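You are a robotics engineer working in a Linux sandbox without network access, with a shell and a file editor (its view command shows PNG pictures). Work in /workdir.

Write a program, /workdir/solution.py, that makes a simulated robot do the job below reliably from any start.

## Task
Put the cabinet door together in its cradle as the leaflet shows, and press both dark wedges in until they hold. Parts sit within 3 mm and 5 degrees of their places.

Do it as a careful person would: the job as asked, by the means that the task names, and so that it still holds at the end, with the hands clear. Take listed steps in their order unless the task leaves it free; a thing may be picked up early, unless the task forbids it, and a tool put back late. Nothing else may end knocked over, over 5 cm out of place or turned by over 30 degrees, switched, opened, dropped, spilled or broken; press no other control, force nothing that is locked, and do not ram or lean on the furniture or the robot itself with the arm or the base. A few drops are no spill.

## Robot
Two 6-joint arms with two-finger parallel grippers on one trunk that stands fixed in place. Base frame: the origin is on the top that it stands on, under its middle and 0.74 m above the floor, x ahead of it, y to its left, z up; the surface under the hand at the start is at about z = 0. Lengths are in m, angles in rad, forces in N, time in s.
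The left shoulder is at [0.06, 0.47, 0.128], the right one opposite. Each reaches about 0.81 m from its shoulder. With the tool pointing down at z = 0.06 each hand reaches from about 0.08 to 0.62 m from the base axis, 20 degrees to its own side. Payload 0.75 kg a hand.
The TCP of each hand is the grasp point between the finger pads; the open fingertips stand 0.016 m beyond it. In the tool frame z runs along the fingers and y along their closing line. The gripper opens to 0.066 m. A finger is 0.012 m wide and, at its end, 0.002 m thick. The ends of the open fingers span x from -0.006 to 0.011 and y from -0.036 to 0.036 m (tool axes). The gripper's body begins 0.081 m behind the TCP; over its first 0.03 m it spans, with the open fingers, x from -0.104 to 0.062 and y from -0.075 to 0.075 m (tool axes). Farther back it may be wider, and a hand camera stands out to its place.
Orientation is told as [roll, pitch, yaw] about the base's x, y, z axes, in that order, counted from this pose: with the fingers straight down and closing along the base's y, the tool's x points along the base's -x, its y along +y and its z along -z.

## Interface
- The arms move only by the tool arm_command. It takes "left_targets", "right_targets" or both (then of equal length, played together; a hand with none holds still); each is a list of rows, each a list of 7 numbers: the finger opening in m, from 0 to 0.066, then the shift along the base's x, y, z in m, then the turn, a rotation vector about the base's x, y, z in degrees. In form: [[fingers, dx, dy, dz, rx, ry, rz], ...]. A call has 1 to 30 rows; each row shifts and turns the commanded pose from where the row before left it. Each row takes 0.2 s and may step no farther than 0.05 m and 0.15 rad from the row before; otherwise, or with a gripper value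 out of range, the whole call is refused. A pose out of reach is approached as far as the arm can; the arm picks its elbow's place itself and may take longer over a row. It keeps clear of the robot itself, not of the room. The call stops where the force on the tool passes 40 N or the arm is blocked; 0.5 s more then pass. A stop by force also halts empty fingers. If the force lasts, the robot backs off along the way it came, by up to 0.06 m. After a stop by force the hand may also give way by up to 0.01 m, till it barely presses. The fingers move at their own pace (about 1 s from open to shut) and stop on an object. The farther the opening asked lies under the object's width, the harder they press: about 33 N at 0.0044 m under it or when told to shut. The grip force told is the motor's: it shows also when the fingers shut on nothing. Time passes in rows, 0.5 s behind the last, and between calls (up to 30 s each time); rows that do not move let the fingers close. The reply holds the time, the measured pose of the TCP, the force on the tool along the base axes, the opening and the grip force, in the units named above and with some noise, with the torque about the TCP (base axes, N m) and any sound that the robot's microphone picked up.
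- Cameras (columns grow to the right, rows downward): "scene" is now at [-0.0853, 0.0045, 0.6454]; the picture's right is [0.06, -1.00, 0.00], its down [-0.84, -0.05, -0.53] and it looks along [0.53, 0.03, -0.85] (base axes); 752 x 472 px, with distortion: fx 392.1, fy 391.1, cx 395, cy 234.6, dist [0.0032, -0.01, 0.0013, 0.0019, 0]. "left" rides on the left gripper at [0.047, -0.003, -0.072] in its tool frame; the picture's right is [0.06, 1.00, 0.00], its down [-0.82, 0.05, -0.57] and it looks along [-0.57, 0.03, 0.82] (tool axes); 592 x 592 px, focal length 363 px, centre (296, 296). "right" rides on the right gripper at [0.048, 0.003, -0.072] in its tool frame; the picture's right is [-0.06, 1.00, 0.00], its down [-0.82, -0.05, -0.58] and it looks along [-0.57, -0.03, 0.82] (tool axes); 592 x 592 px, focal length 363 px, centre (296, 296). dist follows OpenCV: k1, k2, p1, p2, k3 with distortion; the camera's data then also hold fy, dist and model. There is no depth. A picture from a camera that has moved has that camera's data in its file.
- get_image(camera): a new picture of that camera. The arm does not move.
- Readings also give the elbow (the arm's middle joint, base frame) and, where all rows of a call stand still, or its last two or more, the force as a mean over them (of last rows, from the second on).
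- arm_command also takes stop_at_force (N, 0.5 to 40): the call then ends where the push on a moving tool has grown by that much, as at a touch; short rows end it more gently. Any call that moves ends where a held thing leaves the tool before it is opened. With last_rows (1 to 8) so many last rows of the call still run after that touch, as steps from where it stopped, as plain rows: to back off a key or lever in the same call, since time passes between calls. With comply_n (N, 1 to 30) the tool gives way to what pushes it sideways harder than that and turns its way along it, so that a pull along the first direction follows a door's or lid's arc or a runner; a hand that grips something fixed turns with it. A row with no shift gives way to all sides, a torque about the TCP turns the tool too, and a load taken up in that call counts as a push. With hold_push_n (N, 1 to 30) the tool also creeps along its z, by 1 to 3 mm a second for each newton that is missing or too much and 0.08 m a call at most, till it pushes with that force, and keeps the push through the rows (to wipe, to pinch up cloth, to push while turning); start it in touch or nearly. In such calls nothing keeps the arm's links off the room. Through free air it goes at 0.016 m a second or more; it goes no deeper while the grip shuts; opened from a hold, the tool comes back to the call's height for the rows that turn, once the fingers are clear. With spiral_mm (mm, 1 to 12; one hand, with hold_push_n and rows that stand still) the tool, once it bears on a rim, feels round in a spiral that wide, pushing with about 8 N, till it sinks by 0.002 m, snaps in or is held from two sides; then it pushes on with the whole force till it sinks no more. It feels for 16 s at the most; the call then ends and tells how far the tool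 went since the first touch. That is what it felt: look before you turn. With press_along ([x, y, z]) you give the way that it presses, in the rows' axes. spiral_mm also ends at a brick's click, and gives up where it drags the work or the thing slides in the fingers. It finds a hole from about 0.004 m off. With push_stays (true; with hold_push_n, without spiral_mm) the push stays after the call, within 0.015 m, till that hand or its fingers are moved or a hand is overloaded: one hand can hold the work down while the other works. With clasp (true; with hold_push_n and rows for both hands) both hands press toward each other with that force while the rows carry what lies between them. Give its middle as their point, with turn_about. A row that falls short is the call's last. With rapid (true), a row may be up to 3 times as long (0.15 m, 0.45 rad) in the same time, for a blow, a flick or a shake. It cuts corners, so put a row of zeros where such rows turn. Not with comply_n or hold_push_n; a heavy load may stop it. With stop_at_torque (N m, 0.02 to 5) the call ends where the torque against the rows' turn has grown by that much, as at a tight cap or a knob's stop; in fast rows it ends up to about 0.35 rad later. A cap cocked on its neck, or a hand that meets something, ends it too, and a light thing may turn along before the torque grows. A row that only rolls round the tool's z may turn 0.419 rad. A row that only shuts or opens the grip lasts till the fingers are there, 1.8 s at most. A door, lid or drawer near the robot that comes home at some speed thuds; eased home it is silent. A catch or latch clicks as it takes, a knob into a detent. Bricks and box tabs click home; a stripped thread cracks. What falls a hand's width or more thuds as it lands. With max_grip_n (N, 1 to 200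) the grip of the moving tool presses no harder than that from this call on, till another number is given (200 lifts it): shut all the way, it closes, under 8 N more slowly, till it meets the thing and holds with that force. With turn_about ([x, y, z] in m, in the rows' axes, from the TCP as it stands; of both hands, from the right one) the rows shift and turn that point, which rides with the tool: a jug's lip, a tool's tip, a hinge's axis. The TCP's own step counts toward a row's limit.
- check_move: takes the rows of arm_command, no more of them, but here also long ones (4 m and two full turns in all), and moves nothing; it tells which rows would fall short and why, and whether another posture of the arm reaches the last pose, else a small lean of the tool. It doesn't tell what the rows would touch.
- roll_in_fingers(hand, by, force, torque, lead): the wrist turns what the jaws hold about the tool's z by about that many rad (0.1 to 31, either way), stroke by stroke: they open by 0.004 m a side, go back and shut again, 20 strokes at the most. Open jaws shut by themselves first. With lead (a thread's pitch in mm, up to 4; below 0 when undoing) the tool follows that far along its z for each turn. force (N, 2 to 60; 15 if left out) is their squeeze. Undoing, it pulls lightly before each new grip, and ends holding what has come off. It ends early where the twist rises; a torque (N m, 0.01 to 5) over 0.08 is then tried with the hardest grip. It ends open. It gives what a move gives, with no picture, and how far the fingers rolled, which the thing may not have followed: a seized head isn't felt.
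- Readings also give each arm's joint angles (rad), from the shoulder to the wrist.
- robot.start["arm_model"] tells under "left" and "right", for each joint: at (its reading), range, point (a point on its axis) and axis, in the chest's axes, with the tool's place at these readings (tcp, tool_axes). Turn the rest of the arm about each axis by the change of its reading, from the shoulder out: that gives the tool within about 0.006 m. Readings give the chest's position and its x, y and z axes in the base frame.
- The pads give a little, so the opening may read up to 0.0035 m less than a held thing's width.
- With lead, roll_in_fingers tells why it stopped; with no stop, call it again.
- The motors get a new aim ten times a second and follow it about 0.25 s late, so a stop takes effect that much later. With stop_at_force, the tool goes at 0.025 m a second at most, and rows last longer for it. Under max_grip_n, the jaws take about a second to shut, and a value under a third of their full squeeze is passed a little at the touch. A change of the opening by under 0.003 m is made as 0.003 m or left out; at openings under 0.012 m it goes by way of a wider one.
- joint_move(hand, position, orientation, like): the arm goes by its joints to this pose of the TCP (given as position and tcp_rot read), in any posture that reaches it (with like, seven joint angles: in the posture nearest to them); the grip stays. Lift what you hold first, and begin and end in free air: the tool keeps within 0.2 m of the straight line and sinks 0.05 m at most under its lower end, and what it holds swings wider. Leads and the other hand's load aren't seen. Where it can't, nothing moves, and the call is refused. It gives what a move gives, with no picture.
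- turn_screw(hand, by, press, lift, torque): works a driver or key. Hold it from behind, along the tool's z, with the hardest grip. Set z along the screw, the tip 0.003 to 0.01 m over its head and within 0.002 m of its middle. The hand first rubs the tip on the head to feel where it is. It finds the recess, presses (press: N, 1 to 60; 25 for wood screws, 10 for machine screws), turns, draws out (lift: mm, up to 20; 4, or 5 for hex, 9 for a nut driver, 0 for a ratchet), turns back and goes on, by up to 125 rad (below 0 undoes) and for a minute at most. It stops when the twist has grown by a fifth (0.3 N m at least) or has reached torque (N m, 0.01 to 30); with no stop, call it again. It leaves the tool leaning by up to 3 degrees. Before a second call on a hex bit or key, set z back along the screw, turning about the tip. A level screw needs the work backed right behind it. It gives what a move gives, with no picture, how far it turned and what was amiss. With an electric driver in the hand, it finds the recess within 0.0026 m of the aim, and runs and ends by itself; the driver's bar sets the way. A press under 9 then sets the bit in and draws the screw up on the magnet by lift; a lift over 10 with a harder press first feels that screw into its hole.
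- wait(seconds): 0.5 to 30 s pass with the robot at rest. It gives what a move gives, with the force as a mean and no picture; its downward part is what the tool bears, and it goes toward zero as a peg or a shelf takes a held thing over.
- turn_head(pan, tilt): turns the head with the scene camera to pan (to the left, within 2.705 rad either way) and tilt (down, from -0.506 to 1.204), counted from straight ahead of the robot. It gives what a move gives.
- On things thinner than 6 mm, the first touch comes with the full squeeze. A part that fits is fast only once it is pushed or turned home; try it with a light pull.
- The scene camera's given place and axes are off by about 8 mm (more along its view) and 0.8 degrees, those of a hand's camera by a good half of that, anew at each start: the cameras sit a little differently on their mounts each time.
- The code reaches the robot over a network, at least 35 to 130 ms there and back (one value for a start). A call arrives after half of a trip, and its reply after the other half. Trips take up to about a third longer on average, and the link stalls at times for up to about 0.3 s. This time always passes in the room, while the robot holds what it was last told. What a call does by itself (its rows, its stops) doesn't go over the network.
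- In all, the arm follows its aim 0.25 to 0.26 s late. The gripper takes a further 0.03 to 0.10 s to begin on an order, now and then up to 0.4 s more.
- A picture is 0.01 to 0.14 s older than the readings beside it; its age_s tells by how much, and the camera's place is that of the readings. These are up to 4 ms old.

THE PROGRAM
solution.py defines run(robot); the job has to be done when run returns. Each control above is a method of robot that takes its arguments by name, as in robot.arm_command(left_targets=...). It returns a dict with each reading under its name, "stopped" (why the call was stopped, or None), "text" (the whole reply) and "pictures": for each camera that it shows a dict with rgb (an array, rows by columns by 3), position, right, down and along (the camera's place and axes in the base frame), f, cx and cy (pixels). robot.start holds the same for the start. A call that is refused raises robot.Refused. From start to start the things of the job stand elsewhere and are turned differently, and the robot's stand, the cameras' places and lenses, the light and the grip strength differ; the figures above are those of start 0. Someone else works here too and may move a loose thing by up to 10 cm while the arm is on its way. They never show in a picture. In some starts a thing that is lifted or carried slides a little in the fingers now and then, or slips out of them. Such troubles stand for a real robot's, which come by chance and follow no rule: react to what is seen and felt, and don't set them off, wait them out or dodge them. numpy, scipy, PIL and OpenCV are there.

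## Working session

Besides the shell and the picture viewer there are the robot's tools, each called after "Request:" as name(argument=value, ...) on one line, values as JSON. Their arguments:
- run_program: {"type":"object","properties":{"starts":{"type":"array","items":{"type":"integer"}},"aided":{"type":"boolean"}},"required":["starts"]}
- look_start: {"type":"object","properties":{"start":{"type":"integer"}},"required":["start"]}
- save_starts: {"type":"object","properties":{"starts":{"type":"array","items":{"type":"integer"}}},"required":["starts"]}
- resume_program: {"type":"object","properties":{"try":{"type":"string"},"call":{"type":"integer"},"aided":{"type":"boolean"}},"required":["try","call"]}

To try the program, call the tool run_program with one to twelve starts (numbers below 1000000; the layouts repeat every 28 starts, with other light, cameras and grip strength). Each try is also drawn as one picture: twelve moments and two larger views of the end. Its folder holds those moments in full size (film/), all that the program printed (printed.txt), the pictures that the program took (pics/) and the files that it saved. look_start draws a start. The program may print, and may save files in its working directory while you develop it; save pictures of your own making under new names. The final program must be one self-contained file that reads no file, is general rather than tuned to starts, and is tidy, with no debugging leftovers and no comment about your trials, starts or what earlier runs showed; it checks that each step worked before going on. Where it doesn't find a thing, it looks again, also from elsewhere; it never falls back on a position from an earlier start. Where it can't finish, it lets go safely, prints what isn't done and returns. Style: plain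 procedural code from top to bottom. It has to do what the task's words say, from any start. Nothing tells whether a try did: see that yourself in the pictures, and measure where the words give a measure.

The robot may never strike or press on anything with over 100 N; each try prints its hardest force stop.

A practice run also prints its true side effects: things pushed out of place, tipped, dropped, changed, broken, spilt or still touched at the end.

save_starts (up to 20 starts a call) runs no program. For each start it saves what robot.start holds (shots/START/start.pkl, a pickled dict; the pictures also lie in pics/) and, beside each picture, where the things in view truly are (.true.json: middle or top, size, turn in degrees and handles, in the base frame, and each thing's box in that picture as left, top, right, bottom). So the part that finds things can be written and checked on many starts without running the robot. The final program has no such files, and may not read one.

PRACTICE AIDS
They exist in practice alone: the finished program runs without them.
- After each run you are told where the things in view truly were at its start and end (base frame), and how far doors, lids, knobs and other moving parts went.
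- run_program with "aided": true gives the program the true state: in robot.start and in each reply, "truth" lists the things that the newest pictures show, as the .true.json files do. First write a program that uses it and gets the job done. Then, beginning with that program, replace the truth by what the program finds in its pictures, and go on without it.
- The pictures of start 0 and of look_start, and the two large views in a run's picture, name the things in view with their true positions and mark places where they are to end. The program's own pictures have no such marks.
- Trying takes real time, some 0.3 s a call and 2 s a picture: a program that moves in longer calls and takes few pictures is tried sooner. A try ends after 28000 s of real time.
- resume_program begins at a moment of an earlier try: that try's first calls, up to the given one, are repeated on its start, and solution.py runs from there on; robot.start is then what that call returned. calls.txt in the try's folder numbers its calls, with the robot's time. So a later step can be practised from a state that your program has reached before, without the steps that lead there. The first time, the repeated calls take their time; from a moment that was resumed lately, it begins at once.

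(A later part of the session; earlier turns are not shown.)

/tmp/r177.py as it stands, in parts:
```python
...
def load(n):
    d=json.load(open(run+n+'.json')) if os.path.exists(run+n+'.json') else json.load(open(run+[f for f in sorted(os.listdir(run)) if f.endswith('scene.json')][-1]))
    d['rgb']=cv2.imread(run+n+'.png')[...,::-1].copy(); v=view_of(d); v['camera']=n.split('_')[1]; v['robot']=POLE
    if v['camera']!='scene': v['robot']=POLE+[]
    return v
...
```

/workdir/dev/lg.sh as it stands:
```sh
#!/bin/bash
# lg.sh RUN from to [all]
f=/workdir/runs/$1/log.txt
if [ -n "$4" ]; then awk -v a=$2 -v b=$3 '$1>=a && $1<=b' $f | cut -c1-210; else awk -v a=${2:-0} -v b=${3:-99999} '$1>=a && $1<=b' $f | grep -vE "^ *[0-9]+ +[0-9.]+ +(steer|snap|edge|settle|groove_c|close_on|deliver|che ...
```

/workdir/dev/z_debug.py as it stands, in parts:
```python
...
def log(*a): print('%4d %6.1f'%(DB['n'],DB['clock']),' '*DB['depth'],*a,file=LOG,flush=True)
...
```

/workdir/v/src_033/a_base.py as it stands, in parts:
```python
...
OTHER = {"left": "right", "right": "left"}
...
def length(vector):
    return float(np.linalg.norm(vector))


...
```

Request:
run_program(starts=[178,179,180,181,182,183,184,185,186,187,188,189])

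```text
start 178: the program ran to its end; ended at 1066 s after 984 calls; force stops 0; side effects: none; picture: runs/034_start178/film.png
truly, at the start (base frame, m): upper stile middle [0.133, 0.105, 0.023], turned -95.0 degrees; end rail middle [0.405, 0.165, 0.023], turned -44.0 degrees; middle rail middle [0.415, 0.284, 0.01], turned 152.0 degrees; end rail middle [0.392, 0.097, 0.01], turned 48.0 degrees; raised panel middle [0.234, -0.3, 0.074], turned -90.0 degrees; raised panel middle [0.298, -0.3, 0.074], turned -90.0 degrees; dark wedge middle [0.15, -0.258, 0.028], turned -90.0 degrees; dark wedge middle [0.15, -0.302, 0.028], turned -90.0 degrees; lower stile middle [0.215, 0.03, 0.035], turned -90.0 degrees; door leaflet middle [0.584, 0.03, 0.133], turned -90.0 degrees
truly, at the end (base frame, m): upper stile middle [0.215, 0.031, 0.2], turned 90.0 degrees; end rail middle [0.215, -0.119, 0.117], turned 90.0 degrees; middle rail middle [0.215, 0.031, 0.117], turned -90.0 degrees; end rail middle [0.215, 0.181, 0.117], turned -90.0 degrees; raised panel middle [0.215, -0.045, 0.116], turned -90.0 degrees; raised panel middle [0.215, 0.105, 0.116], turned 90.0 degrees; dark wedge middle [0.215, 0.2, 0.216], turned 91.0 degrees; dark wedge middle [0.216, -0.138, 0.216], turned 90.0 degrees
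Trouble: the rail slipped out of the hand.
The door is together and both wedges hold.
calls 973 clock 1066 real 1986 cpu 148

start 179: the program ran to its end; ended at 1071 s after 951 calls; force stops 0; side effects: none; picture: runs/034_start179/film.png
truly, at the start (base frame, m): upper stile middle [0.174, 0.004, 0.023], turned 103.0 degrees; end rail middle [0.479, 0.112, 0.01], turned -89.0 degrees; middle rail middle [0.558, 0.389, 0.01], turned 25.0 degrees; end rail middle [0.475, 0.397, 0.01], turned 177.0 degrees; raised panel middle [0.334, -0.3, 0.074], turned -90.0 degrees; raised panel middle [0.398, -0.3, 0.074], turned -90.0 degrees; dark wedge middle [0.25, -0.258, 0.028], turned -90.0 degrees; dark wedge middle [0.25, -0.302, 0.028], turned -90.0 degrees; lower stile middle [0.315, 0.03, 0.035], turned -90.0 degrees; door leaflet middle [0.686, 0.035, 0.133], turned -90.0 degrees
truly, at the end (base frame, m): upper stile middle [0.315, 0.031, 0.2], turned 90.0 degrees; end rail middle [0.315, -0.12, 0.117], turned 90.0 degrees; middle rail middle [0.315, 0.03, 0.117], turned -90.0 degrees; end rail middle [0.315, 0.18, 0.117], turned -90.0 degrees; raised panel middle [0.315, -0.045, 0.116], turned -90.0 degrees; raised panel middle [0.315, 0.105, 0.116], turned 90.0 degrees; dark wedge middle [0.315, 0.2, 0.216], turned 88.0 degrees; dark wedge middle [0.315, -0.138, 0.216], turned 91.0 degrees
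The door is together and both wedges hold.
calls 946 clock 1071 real 1930 cpu 129

start 180: the program ran to its end; ended at 945 s after 833 calls; force stops 0; side effects: none; picture: runs/034_start180/film.png
truly, at the start (base frame, m): upper stile middle [0.235, -0.039, 0.023], turned -90.0 degrees; end rail middle [0.165, 0.043, 0.01], turned -167.0 degrees; middle rail middle [0.09, 0.159, 0.01], turned -47.0 degrees; end rail middle [0.377, 0.126, 0.023], turned -86.0 degrees; raised panel middle [0.334, -0.35, 0.074], turned -90.0 degrees; raised panel middle [0.398, -0.35, 0.074], turned -90.0 degrees; dark wedge middle [0.25, -0.308, 0.028], turned -90.0 degrees; dark wedge middle [0.25, -0.352, 0.028], turned -90.0 degrees
truly, at the end (base frame, m): upper stile middle [0.315, -0.02, 0.2], turned -90.0 degrees; end rail middle [0.315, 0.13, 0.117], turned -90.0 degrees; middle rail middle [0.315, -0.02, 0.117], turned -90.0 degrees; end rail middle [0.315, -0.17, 0.117], turned 90.0 degrees; raised panel middle [0.315, -0.095, 0.116], turned -90.0 degrees; raised panel middle [0.315, 0.054, 0.116], turned 90.0 degrees; dark wedge middle [0.315, -0.189, 0.216], turned 90.0 degrees; dark wedge middle [0.315, 0.149, 0.216], turned 89.0 degrees
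Trouble: the left arm did not get to its posture.
The door is together and both wedges hold.
calls 823 clock 945 real 1637 cpu 128

start 181: the program ran to its end; ended at 1004 s after 877 calls; force stops 0; side effects: none; picture: runs/034_start181/film.png
truly, at the start (base frame, m): upper stile middle [0.134, 0.068, 0.023], turned -76.0 degrees; end rail middle [0.424, 0.068, 0.01], turned 28.0 degrees; middle rail middle [0.49, 0.321, 0.01], turned 137.0 degrees; end rail middle [0.334, 0.459, 0.01], turned -112.0 degrees; raised panel middle [0.334, -0.3, 0.074], turned -90.0 degrees; raised panel middle [0.398, -0.3, 0.074], turned -90.0 degrees; dark wedge middle [0.25, -0.258, 0.028], turned -90.0 degrees; dark wedge middle [0.25, -0.302, 0.028], turned -90.0 degrees; lower stile middle [0.315, 0.03, 0.035], turned -90.0 degrees; door leaflet middle [0.67, 0.167, 0.133], turned -83.0 degrees
truly, at the end (base frame, m): upper stile middle [0.315, 0.03, 0.2], turned 90.0 degrees; end rail middle [0.315, -0.12, 0.117], turned 90.0 degrees; middle rail middle [0.315, 0.03, 0.117], turned 90.0 degrees; end rail middle [0.315, 0.18, 0.117], turned -90.0 degrees; raised panel middle [0.315, -0.045, 0.116], turned -90.0 degrees; raised panel middle [0.315, 0.105, 0.116], turned 90.0 degrees; dark wedge middle [0.315, 0.199, 0.216], turned -89.0 degrees; dark wedge middle [0.315, -0.139, 0.216], turned 91.0 degrees
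Trouble: the rail has shifted.
The door is together and both wedges hold.
calls 871 clock 1004 real 1718 cpu 121

start 182: the program ran to its end; ended at 879 s after 823 calls; force stops 0; side effects: none; picture: runs/034_start182/film.png
truly, at the start (base frame, m): upper stile middle [0.207, -0.11, 0.023], turned -79.0 degrees; end rail middle [0.517, 0.148, 0.01], turned -95.0 degrees; middle rail middle [0.224, 0.3, 0.01], turned -89.0 degrees; end rail middle [0.402, 0.004, 0.01], turned -15.0 degrees; raised panel middle [0.334, -0.4, 0.074], turned -90.0 degrees; raised panel middle [0.398, -0.4, 0.074], turned -90.0 degrees; dark wedge middle [0.25, -0.358, 0.028], turned -90.0 degrees; dark wedge middle [0.25, -0.402, 0.028], turned -90.0 degrees; lower stile middle [0.315, -0.07, 0.035], turned -90.0 degrees
truly, at the end (base frame, m): upper stile middle [0.315, -0.07, 0.2], turned 90.0 degrees; end rail middle [0.315, -0.22, 0.117], turned 90.0 degrees; middle rail middle [0.315, -0.07, 0.117], turned -90.0 degrees; end rail middle [0.315, 0.08, 0.117], turned -90.0 degrees; raised panel middle [0.315, -0.145, 0.116], turned 90.0 degrees; raised panel middle [0.315, 0.005, 0.116], turned -90.0 degrees; dark wedge middle [0.315, -0.239, 0.216], turned 90.0 degrees; dark wedge middle [0.315, 0.099, 0.216], turned 90.0 degrees
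Trouble: the rail slipped out of the hand.
The door is together and both wedges hold.
calls 810 clock 879 real 1506 cpu 115

start 183: the program ran to its end; ended at 936 s after 837 calls; force stops 0; side effects: none; picture: runs/034_start183/film.png
truly, at the start (base frame, m): upper stile middle [0.156, 0.102, 0.023], turned -93.0 degrees; end rail middle [0.32, 0.458, 0.01], turned -139.0 degrees; middle rail middle [0.246, 0.08, 0.01], turned 171.0 degrees; end rail middle [0.588, 0.292, 0.023], turned -119.0 degrees; raised panel middle [0.334, -0.3, 0.074], turned -90.0 degrees; raised panel middle [0.398, -0.3, 0.074], turned -90.0 degrees; dark wedge middle [0.25, -0.258, 0.028], turned -90.0 degrees; dark wedge middle [0.25, -0.302, 0.028], turned -90.0 degrees; lower stile middle [0.315, 0.03, 0.035], turned -90.0 degrees; door leaflet middle [0.594, -0.099, 0.133], turned -77.0 degrees
truly, at the end (base frame, m): upper stile middle [0.315, 0.03, 0.2], turned 90.0 degrees; end rail middle [0.315, -0.12, 0.117], turned 90.0 degrees; middle rail middle [0.315, 0.03, 0.117], turned -90.0 degrees; end rail middle [0.315, 0.18, 0.117], turned -90.0 degrees; raised panel middle [0.315, -0.046, 0.116], turned -90.0 degrees; raised panel middle [0.315, 0.104, 0.116], turned 90.0 degrees; dark wedge middle [0.315, 0.199, 0.216], turned 90.0 degrees; dark wedge middle [0.315, -0.139, 0.216], turned -91.0 degrees
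The door is together and both wedges hold.
calls 830 clock 936 real 1607 cpu 117

start 184: the program ran to its end; ended at 901 s after 858 calls; force stops 0; side effects: none; picture: runs/034_start184/film.png
truly, at the start (base frame, m): upper stile middle [0.198, -0.001, 0.023], turned 99.0 degrees; end rail middle [0.544, 0.323, 0.01], turned -11.0 degrees; middle rail middle [0.345, 0.402, 0.01], turned -71.0 degrees; end rail middle [0.624, 0.498, 0.01], turned 63.0 degrees; raised panel middle [0.334, -0.3, 0.074], turned -90.0 degrees; raised panel middle [0.398, -0.3, 0.074], turned -90.0 degrees; dark wedge middle [0.25, -0.258, 0.028], turned -90.0 degrees; dark wedge middle [0.25, -0.302, 0.028], turned -90.0 degrees; lower stile middle [0.315, 0.03, 0.035], turned -90.0 degrees; door leaflet middle [0.645, -0.047, 0.133], turned -92.0 degrees
truly, at the end (base frame, m): upper stile middle [0.315, 0.03, 0.2], turned 90.0 degrees; end rail middle [0.315, -0.12, 0.117], turned 90.0 degrees; middle rail middle [0.315, 0.03, 0.117], turned 90.0 degrees; end rail middle [0.315, 0.18, 0.117], turned -90.0 degrees; raised panel middle [0.315, -0.044, 0.116], turned -90.0 degrees; raised panel middle [0.315, 0.106, 0.116], turned -90.0 degrees; dark wedge middle [0.315, 0.199, 0.216], turned -90.0 degrees; dark wedge middle [0.315, -0.139, 0.216], turned 91.0 degrees
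Trouble: the rail slipped out of the hand.
The door is together and both wedges hold.
calls 854 clock 901 real 1559 cpu 117

start 185: the program ran to its end; ended at 1163 s after 986 calls; force stops 0; side effects: none; picture: runs/034_start185/film.png
truly, at the start (base frame, m): upper stile middle [0.245, -0.069, 0.023], turned -91.0 degrees; end rail middle [0.152, -0.08, 0.01], turned 4.0 degrees; middle rail middle [0.494, 0.222, 0.01], turned 147.0 degrees; end rail middle [0.19, 0.331, 0.01], turned 116.0 degrees; raised panel middle [0.334, -0.4, 0.074], turned -90.0 degrees; raised panel middle [0.398, -0.4, 0.074], turned -90.0 degrees; dark wedge middle [0.25, -0.358, 0.028], turned -90.0 degrees; dark wedge middle [0.25, -0.402, 0.028], turned -90.0 degrees; lower stile middle [0.315, -0.07, 0.035], turned -90.0 degrees; door leaflet middle [0.646, -0.138, 0.133], turned -77.0 degrees
truly, at the end (base frame, m): upper stile middle [0.315, -0.07, 0.2], turned -90.0 degrees; end rail middle [0.315, 0.08, 0.117], turned -90.0 degrees; middle rail middle [0.315, -0.07, 0.117], turned 90.0 degrees; end rail middle [0.315, -0.22, 0.117], turned 90.0 degrees; raised panel middle [0.315, -0.145, 0.116], turned -90.0 degrees; raised panel middle [0.315, 0.005, 0.116], turned 90.0 degrees; dark wedge middle [0.315, -0.239, 0.216], turned -91.0 degrees; dark wedge middle [0.315, 0.099, 0.216], turned 89.0 degrees
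Trouble: the rail slipped out of the hand.
Trouble: a move was stopped: stopped (right hand): the held thing left the tool; the commanded pose is now the measured one.
Trouble: the rail slipped out of the hand.
Trouble: the end rail slipped out of the hand.
The door is together and both wedges hold.
calls 978 clock 1163 real 1930 cpu 155

start 186: the program ran to its end; ended at 1016 s after 886 calls; force stops 0; side effects: none; picture: runs/034_start186/film.png
truly, at the start (base frame, m): upper stile middle [0.107, 0.049, 0.023], turned -95.0 degrees; end rail middle [0.5, 0.352, 0.01], turned 173.0 degrees; middle rail middle [0.202, 0.005, 0.01], turned -6.0 degrees; end rail middle [0.389, 0.472, 0.023], turned 99.0 degrees; raised panel middle [0.334, -0.3, 0.074], turned -90.0 degrees; raised panel middle [0.398, -0.3, 0.074], turned -90.0 degrees; dark wedge middle [0.25, -0.258, 0.028], turned -90.0 degrees; dark wedge middle [0.25, -0.302, 0.028], turned -90.0 degrees; lower stile middle [0.315, 0.03, 0.035], turned -90.0 degrees; door leaflet middle [0.681, 0.095, 0.133], turned -93.0 degrees
truly, at the end (base frame, m): upper stile middle [0.315, 0.031, 0.2], turned -90.0 degrees; end rail middle [0.315, 0.181, 0.117], turned -90.0 degrees; middle rail middle [0.315, 0.03, 0.117], turned 90.0 degrees; end rail middle [0.315, -0.12, 0.117], turned 90.0 degrees; raised panel middle [0.315, -0.045, 0.116], turned -90.0 degrees; raised panel middle [0.315, 0.105, 0.116], turned -90.0 degrees; dark wedge middle [0.315, 0.2, 0.216], turned 91.0 degrees; dark wedge middle [0.315, -0.138, 0.216], turned 90.0 degrees
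The door is together and both wedges hold.
calls 880 clock 1015 real 1709 cpu 120

start 187: the program ran to its end; ended at 1214 s after 1095 calls; force stops 0; side effects: none; picture: runs/034_start187/film.png
truly, at the start (base frame, m): upper stile middle [0.232, 0.028, 0.023], turned -92.0 degrees; end rail middle [0.471, 0.112, 0.01], turned 24.0 degrees; middle rail middle [0.471, 0.2, 0.02], turned -114.0 degrees; end rail middle [0.127, 0.017, 0.01], turned 179.0 degrees; raised panel middle [0.334, -0.35, 0.074], turned -90.0 degrees; raised panel middle [0.398, -0.35, 0.074], turned -90.0 degrees; dark wedge middle [0.25, -0.308, 0.028], turned -90.0 degrees; dark wedge middle [0.25, -0.352, 0.028], turned -90.0 degrees; lower stile middle [0.315, -0.02, 0.035], turned -90.0 degrees; door leaflet middle [0.69, -0.033, 0.133], turned -89.0 degrees
truly, at the end (base frame, m): upper stile middle [0.315, -0.02, 0.2], turned -90.0 degrees; end rail middle [0.315, -0.17, 0.117], turned 90.0 degrees; middle rail middle [0.315, -0.02, 0.117], turned 90.0 degrees; end rail middle [0.315, 0.13, 0.117], turned -90.0 degrees; raised panel middle [0.315, -0.095, 0.116], turned -90.0 degrees; raised panel middle [0.315, 0.056, 0.116], turned -90.0 degrees; dark wedge middle [0.315, -0.189, 0.216], turned 89.0 degrees; dark wedge middle [0.315, 0.149, 0.216], turned 90.0 degrees
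Trouble: the rail slipped out of the hand.
Trouble: the rail is not where it was.
Trouble: the end rail slipped out of the hand.
Trouble: a move was stopped: stopped (left hand): the held thing left the tool; the commanded pose is now the measured one.
Trouble: the rail slipped out of the hand.
Trouble: the panel has turned too far in the hand.
The door is together and both wedges hold.
calls 1085 clock 1214 real 2201 cpu 165

start 188: the program ran to its end; ended at 968 s after 876 calls; force stops 0; side effects: none; picture: runs/034_start188/film.png
truly, at the start (base frame, m): upper stile middle [0.192, 0.03, 0.023], turned -90.0 degrees; end rail middle [0.093, 0.079, 0.01], turned 3.0 degrees; middle rail middle [0.295, 0.456, 0.01], turned 58.0 degrees; end rail middle [0.403, 0.191, 0.01], turned -29.0 degrees; raised panel middle [0.284, -0.3, 0.074], turned -90.0 degrees; raised panel middle [0.348, -0.3, 0.074], turned -90.0 degrees; dark wedge middle [0.2, -0.258, 0.028], turned -90.0 degrees; dark wedge middle [0.2, -0.302, 0.028], turned -90.0 degrees; lower stile middle [0.265, 0.03, 0.035], turned -90.0 degrees; door leaflet middle [0.627, -0.058, 0.133], turned -86.0 degrees
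truly, at the end (base frame, m): upper stile middle [0.265, 0.03, 0.2], turned -90.0 degrees; end rail middle [0.265, -0.12, 0.117], turned 90.0 degrees; middle rail middle [0.265, 0.03, 0.117], turned 90.0 degrees; end rail middle [0.265, 0.18, 0.117], turned -90.0 degrees; raised panel middle [0.264, -0.045, 0.116], turned -90.0 degrees; raised panel middle [0.264, 0.105, 0.116], turned -90.0 degrees; dark wedge middle [0.265, 0.199, 0.216], turned -91.0 degrees; dark wedge middle [0.265, -0.139, 0.216], turned 91.0 degrees
The door is together and both wedges hold.
calls 868 clock 968 real 1762 cpu 125

start 189: the program ran to its end; ended at 952 s after 851 calls; force stops 0; side effects: none; picture: runs/034_start189/film.png
truly, at the start (base frame, m): upper stile middle [0.176, 0.057, 0.023], turned 79.0 degrees; end rail middle [0.446, 0.398, 0.01], turned -102.0 degrees; middle rail middle [0.435, 0.212, 0.01], turned 156.0 degrees; end rail middle [0.445, -0.067, 0.01], turned 163.0 degrees; raised panel middle [0.334, -0.3, 0.074], turned -90.0 degrees; raised panel middle [0.398, -0.3, 0.074], turned -90.0 degrees; dark wedge middle [0.25, -0.258, 0.028], turned -90.0 degrees; dark wedge middle [0.25, -0.302, 0.028], turned -90.0 degrees; lower stile middle [0.315, 0.03, 0.035], turned -90.0 degrees; door leaflet middle [0.641, 0.16, 0.133], turned -93.0 degrees
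truly, at the end (base frame, m): upper stile middle [0.315, 0.03, 0.2], turned -90.0 degrees; end rail middle [0.315, 0.18, 0.117], turned -90.0 degrees; middle rail middle [0.315, 0.03, 0.117], turned 90.0 degrees; end rail middle [0.315, -0.12, 0.117], turned 90.0 degrees; raised panel middle [0.315, -0.046, 0.116], turned -90.0 degrees; raised panel middle [0.315, 0.105, 0.116], turned 90.0 degrees; dark wedge middle [0.315, 0.199, 0.216], turned 89.0 degrees; dark wedge middle [0.315, -0.139, 0.216], turned -90.0 degrees
The door is together and both wedges hold.
calls 841 clock 952 real 1651 cpu 114
```

```bash
cd /workdir; cp -r src v/src_034; for s in 178 179; do grep -n "comes_free" -B4 -A9 runs/034_start$s/log.txt | cut -c1-190; done; grep -n "TROUBLE" -B12 -A6 runs/034_start180/log.txt | cut -c1-190; cat dev/jm.py
```

```text
803- 864  952.9      edge [[-2.2, -0.7, 0.8]] -> [[1.4, -0.2, -2.1]] F [-0. -0.  2.]
804- 865  953.9      edge [[1.4, -0.2, -2.1]] -> [[-0.1, 0.6, 1.4]] F [ 2. -0.  0.]
805- 865  953.9      -> 1.5
806- 867  956.1     -> width 0.0063
807: 867  956.1    comes_free 
808- 868  957.1     steer l [0.0 0.0 12.0|0.0 0.0 0.0] miss [-1.9 0.5 -3.1|0.5 0.3 -0.1] F [ 0. -2. -6.]
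809- 870  958.2     snap left s0.76 n127 [-0.3 -0.3 -0.0|-0.1 0.0 0.0] 
810- 871  958.2     snap scene s0.92 n220 [0.0 0.0 0.0|0.0 -0.0 -0.0] 
811- 871  958.2     refit upper stile 1 870:s0.92 w0.70 n75 moved [-1.4 0.5 5.1|1.4 -0.1 0.4] seat [-1.8 0.5 4.7|1.4 -0.1 0.3]
812- 872  959.8     steer l [1.9 -0.5 -11.1|-0.6 -0.2 0.1] miss [1.5 -0.9 2.1|-0.6 0.2 0.6] F [0. 2. 7.]
813- 874  962.4     steer l [-0.5 36.2 26.8|0.0 0.0 0.0] miss [-1.2 0.4 -0.2|-0.3 -0.0 -0.0] F [-0. -0. -1.]
814- 874  962.4     -> False
815- 878  966.4  snap scene s0.91 n225 [-0.0 -0.0 -0.0|-0.0 0.0 0.0] 
816- 878  966.4  take_one ['wedge 2']
847- 932 1056.2      edge [[0.7, 0.4, -1.1]] -> [[0.2, -0.3, -0.4]] F [ 1.  0. -1.]
848- 933 1057.2      edge [[0.2, -0.3, -0.4]] -> [[0.3, -0.0, 0.2]] F [ 1. -0. -2.]
849- 933 1057.2      -> 0.4
850- 935 1059.6     -> width 0.0063
851: 935 1059.6    comes_free 
852- 936 1060.6     steer r [0.0 0.0 12.0|0.0 0.0 0.0] miss [-1.5 0.0 -4.0|-0.3 0.4 0.1] F [ 0.  2. -3.]
853- 938 1061.8     snap right s0.78 n169 [0.1 -0.1 -0.1|-0.0 -0.0 0.0] 
854- 939 1061.8     snap scene s0.93 n227 [-0.0 -0.0 -0.0|0.0 0.0 -0.0] 
855- 939 1061.8     refit upper stile 1 938:s0.94 w0.71 n86 moved [-0.5 0.1 4.9|-1.2 -0.0 -0.2] seat [-0.7 -0.1 4.3|-1.2 0.1 -0.3]
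856- 940 1063.7     steer r [1.6 -0.1 -10.6|0.3 -0.4 -0.1] miss [-0.3 -0.0 1.8|0.5 0.0 -0.1] F [-1. -2.  5.]
857- 942 1067.0     steer r [0.2 -39.3 21.9|0.0 0.0 0.0] miss [-1.3 0.3 1.5|-0.1 -0.2 0.3] F [ 1.  0. -2.]
858- 942 1067.0     -> False
859- 946 1071.1  snap scene s0.92 n229 [-0.0 0.0 0.0|0.0 -0.0 -0.0] 
860- 946 1071.1  end
179- 192  249.8    -> 0.0043706894
180- 193  253.0   REFUSED joint_move it found no way there; nothing moved
181- 193  253.0   REFUSED joint_move it found no way there; nothing moved
182- 198  258.2   snap scene s0.95 n139 [-0.0 -0.0 -0.0|-0.0 0.0 0.0] 
183- 198  258.2   refit rail 3 1 198:s0.85 w0.50 n101 moved [1.4 0.1 1.7|-0.1 -0.0 -0.5] [178.94   3.21 427.67]
184- 198  258.2   groove_contrast 
185- 198  258.2    -> 0.92105246
186- 198  258.2   hand_over to left clx ap[-0.   0.7  0.7] pin[  0   0 -16]
187- 198  258.2    REFUSED joint_move it found no way there; nothing moved
188- 203  264.5    snap right s0.00 n0 [0.0 0.0 0.0|0.0 0.0 0.0] UNFIT
189- 204  264.5    snap scene s0.95 n157 [0.0 -0.0 -0.0|-0.0 -0.0 0.0] 
190- 204  264.5    refit rail 3 1 203:s0.57 w0.63 n4 204:s0.84 w0.66 n88 moved [1.0 -1.3 1.9|0.5 0.4 -0.5] [249.51  -5.37 350.48]
191: 209  276.5  TROUBLE the left arm did not get to its posture
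192- 209  276.5  deliver 
193- 209  276.5   hand_over to left clx ap[-0.   0.5  0.9] pin[  0   0 -16]
194- 216  286.4    snap right s0.00 n0 [0.0 0.0 0.0|0.0 0.0 0.0] UNFIT
195- 217  286.4    snap scene s0.96 n221 [-0.0 -0.0 0.0|0.0 0.0 -0.0] 
196- 217  286.4    refit rail 3 1 216:s0.00 w0.50 n0 217:s0.61 w0.53 n107 moved [0.3 -0.8 0.5|-0.0 0.1 -0.3] [278.72 -77.22 365.71]
197- 219  290.9    REFUSED joint_move it found no way there; nothing moved
exec(open('/workdir/dev/lib.py').read())
for arg in sys.argv[1:]:
    r,a0,b0=arg.split(',');print(r)
    L=pickle.load(open('/workdir/runs/%s/log.pkl'%r,'rb'))
    for n,k,a,rep,aims in L['calls']:
        if int(a0)<=n<=int(b0):
            h=a.get('hand') or ('left' if 'left_targets' in a else 'right')
            print(n,k[:5],h[0],'%.1f'%rep['clock'],aims[h][0].round(2),'got',np.delete(rep[h+'_joint angles'],2).round(2),np.round(rep[h+'_position'],3),np.round(rep[h+'_contact_force']),(rep['stopped'] or '')[:40])
```

```bash
cd /workdir; export OMP_NUM_THREADS=1 OPENBLAS_NUM_THREADS=1; python3 dev/jm.py 034_start180,190,226; grep -c REFUSED runs/034_*/log.txt; grep -h REFUSED runs/034_*/log.txt | sed 's/.*REFUSED//' | sort | uniq -c; cat src/b_kin.py
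```

```text
034_start180
190 joint r 248.7 [ 1.27 -0.08  1.11  0.38  1.38  0.79] got [ 1.27 -0.05  1.13  0.37  1.38  0.8 ] [ 0.116 -0.04   0.43 ] [-0.  0. -2.] 
191 wait r 249.8 [ 1.27 -0.08  1.11  0.38  1.38  0.79] got [ 1.27 -0.05  1.13  0.37  1.38  0.8 ] [ 0.116 -0.04   0.43 ] [-1.  1. -2.] 
193 joint r 253.0 [ 1.25 -0.    1.54 -0.01  0.01 -0.68] got [ 1.25  0.02  1.54 -0.11  0.03 -0.58] [0.239 0.064 0.426] [-0.  3.  0.] 
194 joint r 254.3 [ 1.24  0.01  1.64 -0.18 -0.32 -0.97] got [ 1.25  0.02  1.65 -0.16 -0.3  -0.99] [0.229 0.064 0.437] [-1.  0.  1.] 
195 joint r 255.5 [ 1.24  0.03  1.75 -0.25 -0.66 -1.37] got [ 1.24  0.04  1.76 -0.24 -0.65 -1.37] [0.208 0.056 0.436] [0. 0. 0.] 
196 joint r 257.1 [ 1.23  0.07  1.97 -0.39 -1.35 -2.15] got [ 1.23  0.09  1.97 -0.39 -1.34 -2.15] [0.148 0.004 0.417] [-0.  2. -0.] 
197 wait r 258.2 [ 1.23  0.07  1.97 -0.39 -1.35 -2.15] got [ 1.23  0.09  1.97 -0.39 -1.34 -2.15] [0.148 0.003 0.417] [ 1.  1. -1.] 
199 joint r 260.9 [ 1.21  0.04  2.05 -0.28 -1.23 -1.17] got [ 1.21  0.07  2.06 -0.28 -1.23 -1.19] [0.183 0.004 0.384] [ 0.  3. -2.] 
200 joint r 262.4 [ 1.18  0.01  2.14 -0.18 -1.12 -0.2 ] got [ 1.18  0.04  2.15 -0.18 -1.12 -0.21] [ 0.216 -0.006  0.348] [ 0.  4. -1.] 
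201 arm_c l 263.4 [ 0.   -0.61  1.59  0.    1.9   0.  ] got [ 0.   -0.6   1.6  -0.    1.9   0.01] [0.24  0.47  0.378] [ 1.  0. -1.] 
202 wait r 264.5 [ 1.18  0.01  2.14 -0.18 -1.12 -0.2 ] got [ 1.18  0.03  2.15 -0.18 -1.11 -0.21] [ 0.216 -0.006  0.348] [ 0.  2. -2.] 
205 joint l 267.0 [ 0.36 -0.39  1.87 -0.06  1.09 -0.48] got [ 0.35 -0.39  1.87 -0.05  1.09 -0.48] [0.389 0.358 0.284] [1. 0. 2.] 
206 joint l 268.8 [ 0.72 -0.17  2.15 -0.11  0.27 -0.97] got [ 0.71 -0.16  2.15 -0.12  0.28 -0.94] [0.394 0.189 0.182] [-0.  0.  1.] 
207 joint l 270.5 [ 1.07  0.06  2.44 -0.16 -0.54 -1.45] got [ 1.07  0.06  2.44 -0.16 -0.53 -1.45] [0.258 0.076 0.105] [1. 0. 3.] 
208 joint l 271.6 [ 1.18 -0.12  2.37 -0.48 -0.86 -1.3 ] got [ 1.18 -0.1   2.39 -0.47 -0.84 -1.31] [0.168 0.036 0.248] [-0.  0. -2.] 
209 joint l 276.5 [ 1.14  0.08  2.41 -0.05 -1.54 -1.29] got [1.12 0.09 2.4  3.06 1.53 1.85] [0.232 0.075 0.296] [0. 0. 1.] 
210 joint l 278.1 [ 1.12 -0.03  2.38  2.95  1.54  1.85] got [ 1.12 -0.01  2.39  2.96  1.54  1.85] [0.206 0.084 0.341] [ 0. -0. -2.] 
211 joint l 280.0 [ 0.75 -0.22  2.12  1.98  1.66  1.23] got [ 0.75 -0.2   2.14  1.98  1.66  1.24] [0.149 0.137 0.406] [-0. -1. -2.] 
212 joint l 281.9 [ 0.37 -0.41  1.86  0.99  1.78  0.62] got [ 0.38 -0.4   1.87  1.    1.78  0.62] [0.192 0.241 0.346] [ 0. -1. -2.] 
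213 joint l 283.8 [ 0.   -0.61  1.59  0.    1.9   0.  ] got [ 0.   -0.6   1.61  0.    1.9   0.  ] [0.24  0.469 0.375] [ 0. -0. -1.] 
214 joint r 285.3 [ 0.98 -0.09  2.29 -0.34 -1.3   0.76] got [ 0.98 -0.07  2.29 -0.34 -1.29  0.75] [ 0.246 -0.076  0.361] [ 2.  3. -2.] 
215 wait r 286.4 [ 0.98 -0.09  2.29 -0.34 -1.3   0.76] got [ 0.98 -0.07  2.29 -0.34 -1.3   0.76] [ 0.246 -0.076  0.362] [ 1.  2. -2.] 
218 joint l 289.1 [ 0.49 -0.5   1.72  0.29  1.01  0.46] got [ 0.49 -0.5   1.71  0.29  1.02  0.46] [0.341 0.266 0.408] [ 0. -0.  1.] 
219 joint l 290.9 [ 0.98 -0.4   1.83  0.58  0.12  0.92] got [ 0.97 -0.4   1.83  0.57  0.13  0.93] [0.293 0.102 0.472] [ 1. -0.  0.] 
220 joint l 292.4 [ 1.22 -0.35  1.89  0.72 -0.32  1.16] got [ 1.21 -0.35  1.89  0.7  -0.3   1.18] [0.251 0.07  0.491] [1. 0. 1.] 
221 joint l 293.7 [ 1.46 -0.3   1.95  0.87 -0.76  1.38] got [ 1.46 -0.29  1.95  0.88 -0.75  1.37] [0.211 0.062 0.479] [-0. -0.  0.] 
222 joint l 294.7 [ 1.46 -0.13  2.08  0.87 -0.76  1.38] got [ 1.46 -0.12  2.08  0.87 -0.75  1.38] [0.216 0.016 0.348] [-1.  1.  1.] 
223 arm_c l 296.1 [ 1.4  -0.01  1.94  0.83 -0.69  1.41] got [ 1.4  -0.01  1.96  0.83 -0.69  1.41] [ 0.241 -0.017  0.342] [-2.  3. -0.] 
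224 wait r 297.2 [ 0.98 -0.09  2.29 -0.34 -1.3   0.76] got [ 0.98 -0.07  2.29 -0.34 -1.3   0.76] [ 0.245 -0.077  0.362] [ 1.  2. -1.] 
226 arm_c l 298.5 [ 1.38  0.02  1.89  0.81 -0.68  1.42] got [ 1.38  0.02  1.91  0.83 -0.67  1.41] [ 0.248 -0.026  0.344] [-0.  2.  0.] 
runs/034_start178/log.txt:11
runs/034_start179/log.txt:5
runs/034_start180/log.txt:10
runs/034_start181/log.txt:6
runs/034_start182/log.txt:13
runs/034_start183/log.txt:7
runs/034_start184/log.txt:4
runs/034_start185/log.txt:8
runs/034_start186/log.txt:6
runs/034_start187/log.txt:10
runs/034_start188/log.txt:8
runs/034_start189/log.txt:10
     98  joint_move it found no way there; nothing moved
# ---------------------------------------------------------------- arms

SIDE = {"left": -1.0, "right": 1.0}
SHOULDER = {"left": np.array([0.06, 0.47, 0.128]), "right": np.array([0.06, -0.47, 0.128])}
UPPER_ARM = np.array([0.06, 0.0, 0.3])
FOREARM, WRIST = 0.3, 0.1997
JOINT_AXIS = (2, 1, 1, 2, 1, 2)
LOWEST = np.array([-2.95, -1.7, 0.42, -2.95, -1.75, -2.95])
HIGHEST = np.array([2.95, 1.15, 3.0, 2.95, 2.12, 2.95])
TOOL_DOWN = np.diag([-1.0, 1.0, -1.0])

# An arm's errors: its base (shift, turn), its six joint zeros, its camera's mount (shift, turn).
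ERROR_SPREAD = np.r_[[0.010] * 3, [0.015] * 3, 0.01, 0.012, 0.012, 0.045, 0.035, 0.045,
                     [0.005] * 3, [0.008] * 3]
NO_ERRORS = np.zeros(18)


def about(axis, angles):
    """Rotations about one of the three axes, for an array of angles."""
    result = np.zeros(np.shape(angles) + (3, 3))
    i, j = (axis + 1) % 3, (axis + 2) % 3
    result[..., axis, axis] = 1
    result[..., i, i] = result[..., j, j] = np.cos(angles)
    result[..., j, i] = np.sin(angles)
    result[..., i, j] = -np.sin(angles)
    return result


def links(hand, joints, errors):
    """Axes and origins of the six links; the last one has its origin at the TCP."""
    joints = np.asarray(joints) + errors[6:12]
    axes = rotation(errors[3:6])
    origin = SHOULDER[hand] + errors[:3] + np.zeros(joints.shape[:-1] + (3,))
    all_axes, origins = [], []
    for k, axis in enumerate(JOINT_AXIS):
        if k == 2:
            origin = origin + axes @ UPPER_ARM
        if k in (3, 5):
            origin = origin + axes[..., 2] * (FOREARM if k == 3 else WRIST)
        axes = axes @ about(axis, joints[..., k] * (SIDE[hand] if axis == 2 else 1))
        all_axes.append(axes)
        origins.append(origin)
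    return all_axes, origins


def tool_pose(hand, joints, errors):
    axes, origins = links(hand, joints, errors)
    return pose(axes[5], origins[5])


def postures(hand, tools, errors):
    """Joint readings for an array of tool poses, with the wrist either way round; NaN if none."""
    base = rotation(errors[3:6])
    wrist = (tools[..., :3, 3] - WRIST * tools[..., :3, 2] - SHOULDER[hand] - errors[:3]) @ base
    upper, lean = length(UPPER_ARM), np.arctan2(UPPER_ARM[0], UPPER_ARM[2])
    reach = np.linalg.norm(wrist, axis=-1)
    reach = np.where((reach < upper + FOREARM - 0.004) & (reach > 0.1), reach, np.nan)
    waist = np.arctan2(wrist[..., 1], wrist[..., 0])
    rise = (np.arctan2(np.hypot(wrist[..., 0], wrist[..., 1]), wrist[..., 2])
            - np.arccos((upper ** 2 + reach ** 2 - FOREARM ** 2) / (2 * upper * reach)))
    bend = np.arccos((reach ** 2 - upper ** 2 - FOREARM ** 2) / (2 * upper * FOREARM))
    rest = np.swapaxes(base @ about(2, waist) @ about(1, rise + bend), -1, -2) @ tools[..., :3, :3]
    result = []
    for way in (1, -1):
        joints = np.stack([
            SIDE[hand] * waist, rise - lean, bend + lean,
            SIDE[hand] * np.arctan2(way * rest[..., 1, 2], way * rest[..., 0, 2]),
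            way * np.arccos(np.clip(rest[..., 2, 2], -1, 1)),
            SIDE[hand] * np.arctan2(way * rest[..., 2, 1], -way * rest[..., 2, 0])], -1) - errors[6:12]
        joints[~((joints > LOWEST) & (joints < HIGHEST)).all(-1)] = np.nan
        result.append(joints)
    return np.array(result)


def joint_slopes(hand, axes, origins, point):
    """How a frame at this point of the hand shifts and turns with each joint."""
    lines = np.array([axes[k][:, axis] * (SIDE[hand] if axis == 2 else 1) for k, axis in enumerate(JOINT_AXIS)])
    return np.c_[np.cross(lines, point - np.array(origins)), lines].T


def camera_model(arm, joints):
    """The hand camera's pose at these readings, and how it changes with the arm's errors."""
    hand, errors = arm["hand"], arm["errors"]
    axes, origins = links(hand, joints, errors)
    camera = pose(axes[5], origins[5]) @ nudged(arm["mount"], errors[12:])
    slope = np.zeros((6, 18))
    slope[:, :6] = carried_to(origins[0], camera[:3, 3])
    slope[:, 6:12] = joint_slopes(hand, axes, origins, camera[:3, 3])
    slope[:3, 12:15] = slope[3:, 15:] = axes[5]
    return camera, slope


def calibrate(arm):
    """Fits the arm's errors to all the camera poses that its pictures have given."""
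    for round_ in range(5):
        weight = np.diag(ERROR_SPREAD ** -2.0)
        pull = -weight @ arm["errors"]
        for joints, seen, trust in arm["sightings"]:
            camera, slope = camera_model(arm, joints)
            miss = difference(seen, camera)
            trust = trust / (1 + (miss @ trust @ miss / 60 if round_ > 1 else 0))
            weight += slope.T @ trust @ slope
            pull += slope.T @ trust @ miss
        arm["doubt"] = np.linalg.inv(weight)
        arm["errors"] = arm["errors"] + arm["doubt"] @ pull
```

```bash
cd /workdir; export OMP_NUM_THREADS=1 OPENBLAS_NUM_THREADS=1; cat > /tmp/fl.py <<'E'
exec(open('/workdir/dev/lib.py').read())
import collections
tot=0;dur=[]
for r in sorted(glob.glob('/workdir/runs/0[23][0-9]_*/log.pkl')):
    if int(r.split('/')[-2][:3]) not in (22,23,25,26,27,34): continue
    L=pickle.load(open(r,'rb')); prev=None
    for n,k,a,rep,aims in L['calls']:
        if k=='joint_move' and aims:
            h=a['hand']; got=np.delete(rep[h+'_joint angles'],2); tot+=1
            before=np.delete(prev[h+'_joint angles'],2) if prev else got
            step=np.abs(got-before).max(); dt=rep['clock']-prev['clock'] if prev else 0
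            if np.abs(got-aims[h][0]).max()>0.3:
                o=OTHER[h]
                print(r.split('/')[-2],n,h[0],'from',before.round(2),'aim',aims[h][0].round(2),'got',got.round(2),'dt %.1f'%dt,'other at %.2f'%length(np.array(rep[h+'_position'])-rep[o+'_position']),(rep['stopped'] or '')[:30])
        prev=rep
print(tot)
E
python3 /tmp/fl.py | cut -c1-230
```

```text
022_start111 604 r from [ 0.97 -0.47  1.98  0.09  1.2  -0.85] aim [ 0.49 -0.54  1.78  0.05  1.55 -0.43] got [ 0.97 -0.47  1.98  0.09  1.2  -0.85] dt 0.8 other at 0.69 stopped (right hand): the held
023_start123 689 r from [ 1.36 -0.05  1.33  0.1   0.26 -2.02] aim [ 1.42  0.09  1.31  0.42 -0.15 -2.2 ] got [ 1.37 -0.04  1.33  0.28  0.16 -2.17] dt 1.2 other at 0.45 stopped (right hand): the forc
025_start130 173 l from [ 1.4   0.16  1.44 -0.74  0.69  0.95] aim [ 1.39  0.07  1.34 -1.05  1.27  1.74] got [ 1.4   0.13  1.4  -0.88  0.96  1.34] dt 1.4 other at 0.46 stopped (left hand): the held 
025_start130 209 l from [ 1.25  0.24  1.35  0.24  0.95 -0.01] aim [ 1.37  0.15  0.99  0.2   0.88 -2.04] got [ 1.3   0.49  0.68  0.13  1.51 -0.48] dt 2.0 other at 0.41 stopped (left hand): the held 
025_start134 241 l from [ 1.67 -0.12  0.86 -1.09  1.04 -0.76] aim [ 1.68 -0.91  0.73 -1.04  1.14 -0.65] got [-1.46 -0.    0.73 -0.91 -1.44  2.03] dt 4.3 other at 1.03 
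025_start137 924 r from [ 1.51 -0.08  2.38 -0.73  0.57 -1.79] aim [ 1.44 -0.22  1.91 -0.91  0.96 -0.11] got [ 1.37 -0.21  2.   -0.61  0.8  -0.6 ] dt 2.6 other at 0.59 stopped (right hand): the held
026_start145 446 l from [ 1.48  0.01  1.53 -0.86  0.98 -2.83] aim [ 0.99 -0.2   1.55 -0.57  1.29 -1.89] got [ 1.48  0.01  1.53 -0.86  0.98 -2.83] dt 0.7 other at 0.11 stopped (right hand): the held
026_start145 609 r from [ 0.52  0.64  1.14  0.5   1.27 -1.31] aim [ 0.99  0.42  0.52  0.26  1.54 -0.51] got [ 0.63  0.56  0.95  0.46  1.35 -1.03] dt 1.8 other at 0.61 stopped (right hand): the held
027_start154 777 r from [ 0.87 -0.04  0.46  2.62  1.92  1.32] aim [ 1.12 -0.16  0.64  1.58  1.77  0.04] got [1.12 0.15 0.03 1.64 1.8  0.38] dt 2.0 other at 0.84 
027_start154 778 r from [1.12 0.15 0.03 1.64 1.8  0.38] aim [ 1.37 -0.27  0.82  0.53  1.62 -1.23] got [ 1.4   0.15  0.03  0.56  2.04 -1.01] dt 2.1 other at 0.71 
027_start154 779 r from [ 1.4   0.15  0.03  0.56  2.04 -1.01] aim [ 1.24  0.07  0.49  1.03  1.78 -1.31] got [ 1.25  0.3   0.03  1.07  1.92 -1.09] dt 2.0 other at 0.68 
027_start154 780 r from [ 1.25  0.3   0.03  1.07  1.92 -1.09] aim [ 1.16  0.14  0.49  1.28  1.72 -1.35] got [ 1.17  0.38  0.02  1.3   1.81 -1.11] dt 1.2 other at 0.66 
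027_start154 781 r from [ 1.17  0.38  0.02  1.3   1.81 -1.11] aim [ 1.08 -0.    0.95  1.49  1.53 -1.6 ] got [ 1.09  0.46  0.02  1.48  1.71 -1.13] dt 1.3 other at 0.63 
027_start154 783 r from [ 1.11  0.62  0.07  1.71  1.7  -1.12] aim [ 1.13  0.49  0.71  1.94  1.73 -1.42] got [ 1.13  0.83  0.04  1.94  1.66 -1.1 ] dt 1.6 other at 0.52 
027_start154 784 r from [ 1.13  0.83  0.04  1.94  1.66 -1.1 ] aim [ 1.15  0.67  0.71  2.17  1.71 -1.4 ] got [ 1.14  1.01  0.03  2.16  1.58 -1.11] dt 1.2 other at 0.46 
027_start154 785 r from [ 1.14  1.01  0.03  2.16  1.58 -1.11] aim [ 1.17  0.53  1.4   2.39  1.76 -1.7 ] got [ 1.16  1.23  0.03  2.36  1.59 -1.22] dt 1.6 other at 0.40 
027_start154 786 r from [ 1.16  1.23  0.03  2.36  1.59 -1.22] aim [ 1.1   0.61  0.96  2.32  1.55 -0.2 ] got [1.1  1.13 0.03 2.26 1.38 0.15] dt 2.2 other at 0.39 
027_start154 787 r from [1.1  1.13 0.03 2.26 1.38 0.15] aim [1.05 0.01 1.89 2.27 1.52 0.82] got [1.02 1.05 0.03 2.17 1.58 1.33] dt 1.8 other at 0.44 
027_start154 789 r from [1.02 1.02 0.14 2.15 1.56 1.17] aim [1.01 0.84 0.41 2.13 1.58 0.92] got [1.01 1.04 0.04 2.12 1.48 1.1 ] dt 1.1 other at 0.42 
027_start154 790 r from [1.01 1.04 0.04 2.12 1.48 1.1 ] aim [0.99 0.64 0.8  2.09 1.57 0.51] got [1.   1.04 0.04 2.06 1.45 0.88] dt 1.6 other at 0.41 
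027_start154 791 r from [1.   1.04 0.04 2.06 1.45 0.88] aim [ 0.96  0.25  1.58  2.    1.56 -0.31] got [0.97 1.04 0.04 1.97 1.57 0.6 ] dt 1.7 other at 0.41 
027_start154 794 r from [0.96 0.9  0.16 1.96 1.56 0.63] aim [0.97 0.63 0.41 1.98 1.56 0.6 ] got [0.96 0.87 0.04 1.96 1.5  0.77] dt 1.1 other at 0.48 
027_start154 795 r from [0.96 0.87 0.04 1.96 1.5  0.77] aim [1.15 0.7  0.83 2.23 1.39 0.86] got [1.14 1.12 0.04 2.13 1.26 1.19] dt 1.7 other at 0.36 
027_start154 796 r from [1.14 1.12 0.04 2.13 1.26 1.19] aim [1.33 0.55 1.64 2.5  1.29 0.95] got [1.2  1.25 0.04 1.94 1.27 1.72] dt 1.7 other at 0.31 
027_start154 797 r from [1.2  1.25 0.04 1.94 1.27 1.72] aim [1.41 0.7  0.47 0.79 1.4  1.76] got [1.4  1.16 0.04 0.93 1.59 1.91] dt 6.7 other at 0.43 stopped (right hand): the arm 
027_start154 802 r from [1.48 0.95 0.17 0.58 1.58 1.7 ] aim [1.56 0.54 0.56 0.21 1.46 1.41] got [1.56 0.85 0.04 0.22 1.75 1.47] dt 1.3 other at 0.42 
027_start154 803 r from [1.56 0.85 0.04 0.22 1.75 1.47] aim [ 1.53  0.6   0.68 -0.46  1.5   1.75] got [ 1.53  0.94  0.04 -0.46  1.84  1.6 ] dt 1.6 other at 0.39 
027_start154 804 r from [ 1.53  0.94  0.04 -0.46  1.84  1.6 ] aim [ 1.7   0.25  0.82 -0.82  1.68  1.59] got [ 1.69  0.7   0.04 -0.88  2.02  1.29] dt 1.2 other at 0.47 
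027_start154 806 r from [ 1.69  0.69  0.03 -0.88  2.02  1.29] aim [ 1.12  0.25  0.55 -0.59  1.98  0.86] got [ 1.12  0.54  0.02 -0.68  2.21  0.68] dt 1.5 other at 0.63 
027_start154 807 r from [ 1.12  0.54  0.02 -0.68  2.21  0.68] aim [ 0.56 -0.18  1.07 -0.3   1.94  0.43] got [ 0.82  0.46  0.02 -0.6   2.22  0.38] dt 1.5 other at 0.74 
027_start159 692 r from [ 1.3   0.56  0.95 -0.03  1.71 -0.14] aim [ 1.52  0.25  1.15 -0.57  1.66  0.99] got [ 1.3   0.56  0.95 -0.03  1.71 -0.14] dt 0.7 other at 0.51 stopped (right hand): the held
027_start160 127 l from [ 1.52  0.21  1.78 -0.04  1.09 -0.05] aim [ 1.21  0.19  1.68 -0.33  0.12  0.33] got [ 1.3   0.21  1.73 -0.12  0.47  0.12] dt 3.0 other at 0.48 stopped (left hand): the held 
034_start180 209 l from [ 1.18 -0.1   2.39 -0.47 -0.84 -1.31] aim [ 1.14  0.08  2.41 -0.05 -1.54 -1.29] got [1.12 0.09 2.4  3.06 1.53 1.85] dt 4.9 other at 0.10 
034_start184 266 l from [0.12 0.22 1.84 0.14 1.58 0.41] aim [0.12 0.12 1.49 0.14 1.58 0.41] got [0.12 0.21 1.84 0.14 1.58 0.41] dt 0.7 other at 0.93 stopped (left hand): the held 
034_start185 132 r from [ 1.34 -0.26  1.5  -0.1   0.87  0.75] aim [ 0.67 -0.44  1.54 -0.05  1.38  0.37] got [ 1.34 -0.26  1.5  -0.09  0.87  0.75] dt 0.7 other at 0.53 stopped (right hand): the held
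034_start187 331 l from [ 1.44  0.61  1.18 -0.03  1.62 -0.12] aim [ 1.43  0.24  0.81  0.08  1.06 -2.17] got [ 1.47  0.66  1.01 -0.13  1.72 -0.27] dt 2.5 other at 0.55 stopped (left hand): the held 
19527
```

```bash
cd /workdir; cat dev/lc.sh; grep -n TROUBLE runs/034_start187/log.txt | cut -c1-150; grep -n "turned too far" -B42 -A25 runs/034_start187/log.txt | grep -v "edge\|snap\|settle\|REFUSED\| -> [0-9.]*$" | cut -c1-190
```

```text
#!/bin/bash
# lc.sh RUN from to : very compact log
/workdir/dev/lg.sh $1 $2 $3 | grep -vE "recall|-> None|-> False|find $|press|pass_rim|-> True" | sed -E 's/ moved \[[^]]*\]//; s/ +/ /g; s/refit/rf/; s/take_one.*/take/' | cut -c1-${4:-130}
298: 331  393.6  TROUBLE the rail slipped out of the hand
329: 367  439.3  TROUBLE the rail is not where it was
376: 412  492.4  TROUBLE the end rail slipped out of the hand
413: 450  540.4  TROUBLE a move was stopped: stopped (left hand): the held thing left the tool; the commanded pose is now the measured one
653: 726  835.3  TROUBLE the panel has turned too far in the hand
613- 673  777.2     -> width 0.0154
614- 674  779.1    steer r [0.0 0.0 65.0|0.0 0.0 0.0] miss [-1.6 -0.4 -2.5|-0.4 0.4 0.1] F [ 1. -1. -4.]
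617- 677  780.3    refit panel 2 1 676:s0.93 w0.42 n52 677:s0.86 w0.61 n32 moved [0.3 -0.2 0.8|0.5 0.0 -0.2] [ 396.02 -341.67  136.79]
618- 677  780.3  deliver 
619- 677  780.3   hand_over to left clx ap[-0.  -0.5  0.9] pin[  0 -10 -28]
622- 684  787.1    refit panel 2 1 683:s0.89 w0.56 n77 684:s0.86 w0.44 n80 moved [-1.0 5.6 -5.6|-0.1 0.2 0.1] [ 222.49 -140.53  343.14]
626- 693  799.3    refit panel 2 1 693:s0.90 w0.60 n57 moved [-0.2 0.3 -0.5|0.3 0.4 0.4] [ 222.04 -139.98  340.52]
627- 693  799.3    close_on 
629- 694  800.5      steer l [4.8 -5.0 6.1|0.5 -0.1 0.3] miss [0.6 -0.1 -1.2|0.2 -0.2 -0.1] F [-0.  1. -2.]
632- 696  802.3     steer l [5.1 -6.9 3.8|0.4 0.8 0.2] miss [-0.1 0.5 0.6|-0.1 0.1 0.2] F [-1.  2.  1.]
633- 697  803.2     steer l [4.6 -7.1 5.5|0.1 -0.1 -0.2] miss [0.6 -0.0 -0.3|0.3 -0.3 0.3] F [1. 3. 1.]
634- 698  804.0     steer l [3.9 -6.5 6.4|-0.3 0.3 -0.3] miss [-1.0 -0.4 -0.9|0.0 -0.0 0.1] F [-1.  3.  0.]
640- 703  809.2     -> width 0.0154
641- 705  811.7    steer r [-3.2 -30.5 32.9|0.0 0.0 0.0] miss [-1.8 -2.1 1.8|0.3 -0.3 0.2] F [-0.  1. -2.]
644- 708  812.8    refit panel 2 1 707:s0.90 w0.44 n79 708:s0.82 w0.47 n14 moved [1.3 0.3 -0.7|0.4 0.0 0.0] [ 221.2  -140.05  339.94]
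645- 710  816.7   put panel 2 left seat [313.58  63.55 116.  ] cost 0.2
652- 726  835.3    refit panel 2 1 724:s0.86 w0.52 n81 722:s0.95 w0.47 n179 moved [-0.1 1.7 3.2|3.8 0.4 0.1] seat [-1.7 2.4 188.2|3.8 0.7 0.1]
653: 726  835.3  TROUBLE the panel has turned too far in the hand
654- 726  835.3  deliver 
655- 726  835.3   hand_over to right clx ap[ 0.  -1.   0.3] pin[0 0 0]
658- 734  845.0    refit panel 2 1 733:s0.93 w0.55 n42 734:s0.69 w0.43 n94 moved [0.7 0.8 0.2|0.0 -0.1 0.1] seat [-112.2 -19.4 223.2|-21.5 -75.5 -141.1]
660- 739  852.3    refit panel 2 1 739:s0.95 w0.63 n98 moved [-1.1 -0.4 -0.0|0.8 0.2 -0.5] seat [-113.0 -19.0 223.3|-21.9 -74.4 -141.8]
661- 739  852.3    close_on 
663- 740  853.8      steer r [-5.4 7.6 -14.2|1.5 0.5 -0.2] miss [0.7 0.1 0.2|-0.2 0.0 0.1] F [3. 3. 3.]
666- 742  855.6     steer r [-3.0 6.6 -6.0|0.2 -0.0 -0.3] miss [-0.1 -0.5 -1.5|0.0 -0.1 0.1] F [-1.  0.  1.]
667- 743  856.4     steer r [-3.6 7.8 -4.2|-0.0 0.1 -0.1] miss [0.8 0.3 -3.0|-0.3 0.3 0.0] F [-1. -4. -2.]
668- 744  857.4     steer r [-4.4 7.0 -2.7|0.3 -0.3 -0.0] miss [-0.3 0.3 -0.1|-0.1 -0.3 0.1] F [-2. -3. -2.]
674- 749  862.5     -> width 0.0154
675- 751  865.1    steer l [12.9 18.5 39.0|0.0 0.0 0.0] miss [1.1 0.8 -0.1|-0.4 -0.1 0.1] F [-2.  4. -3.]
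678- 754  866.2    refit panel 2 1 753:s0.88 w0.45 n87 754:s0.75 w0.48 n53 moved [0.3 1.3 0.9|-0.3 -0.3 -0.3] seat [-113.8 -18.0 222.9|-21.8 -75.8 -141.5]
```

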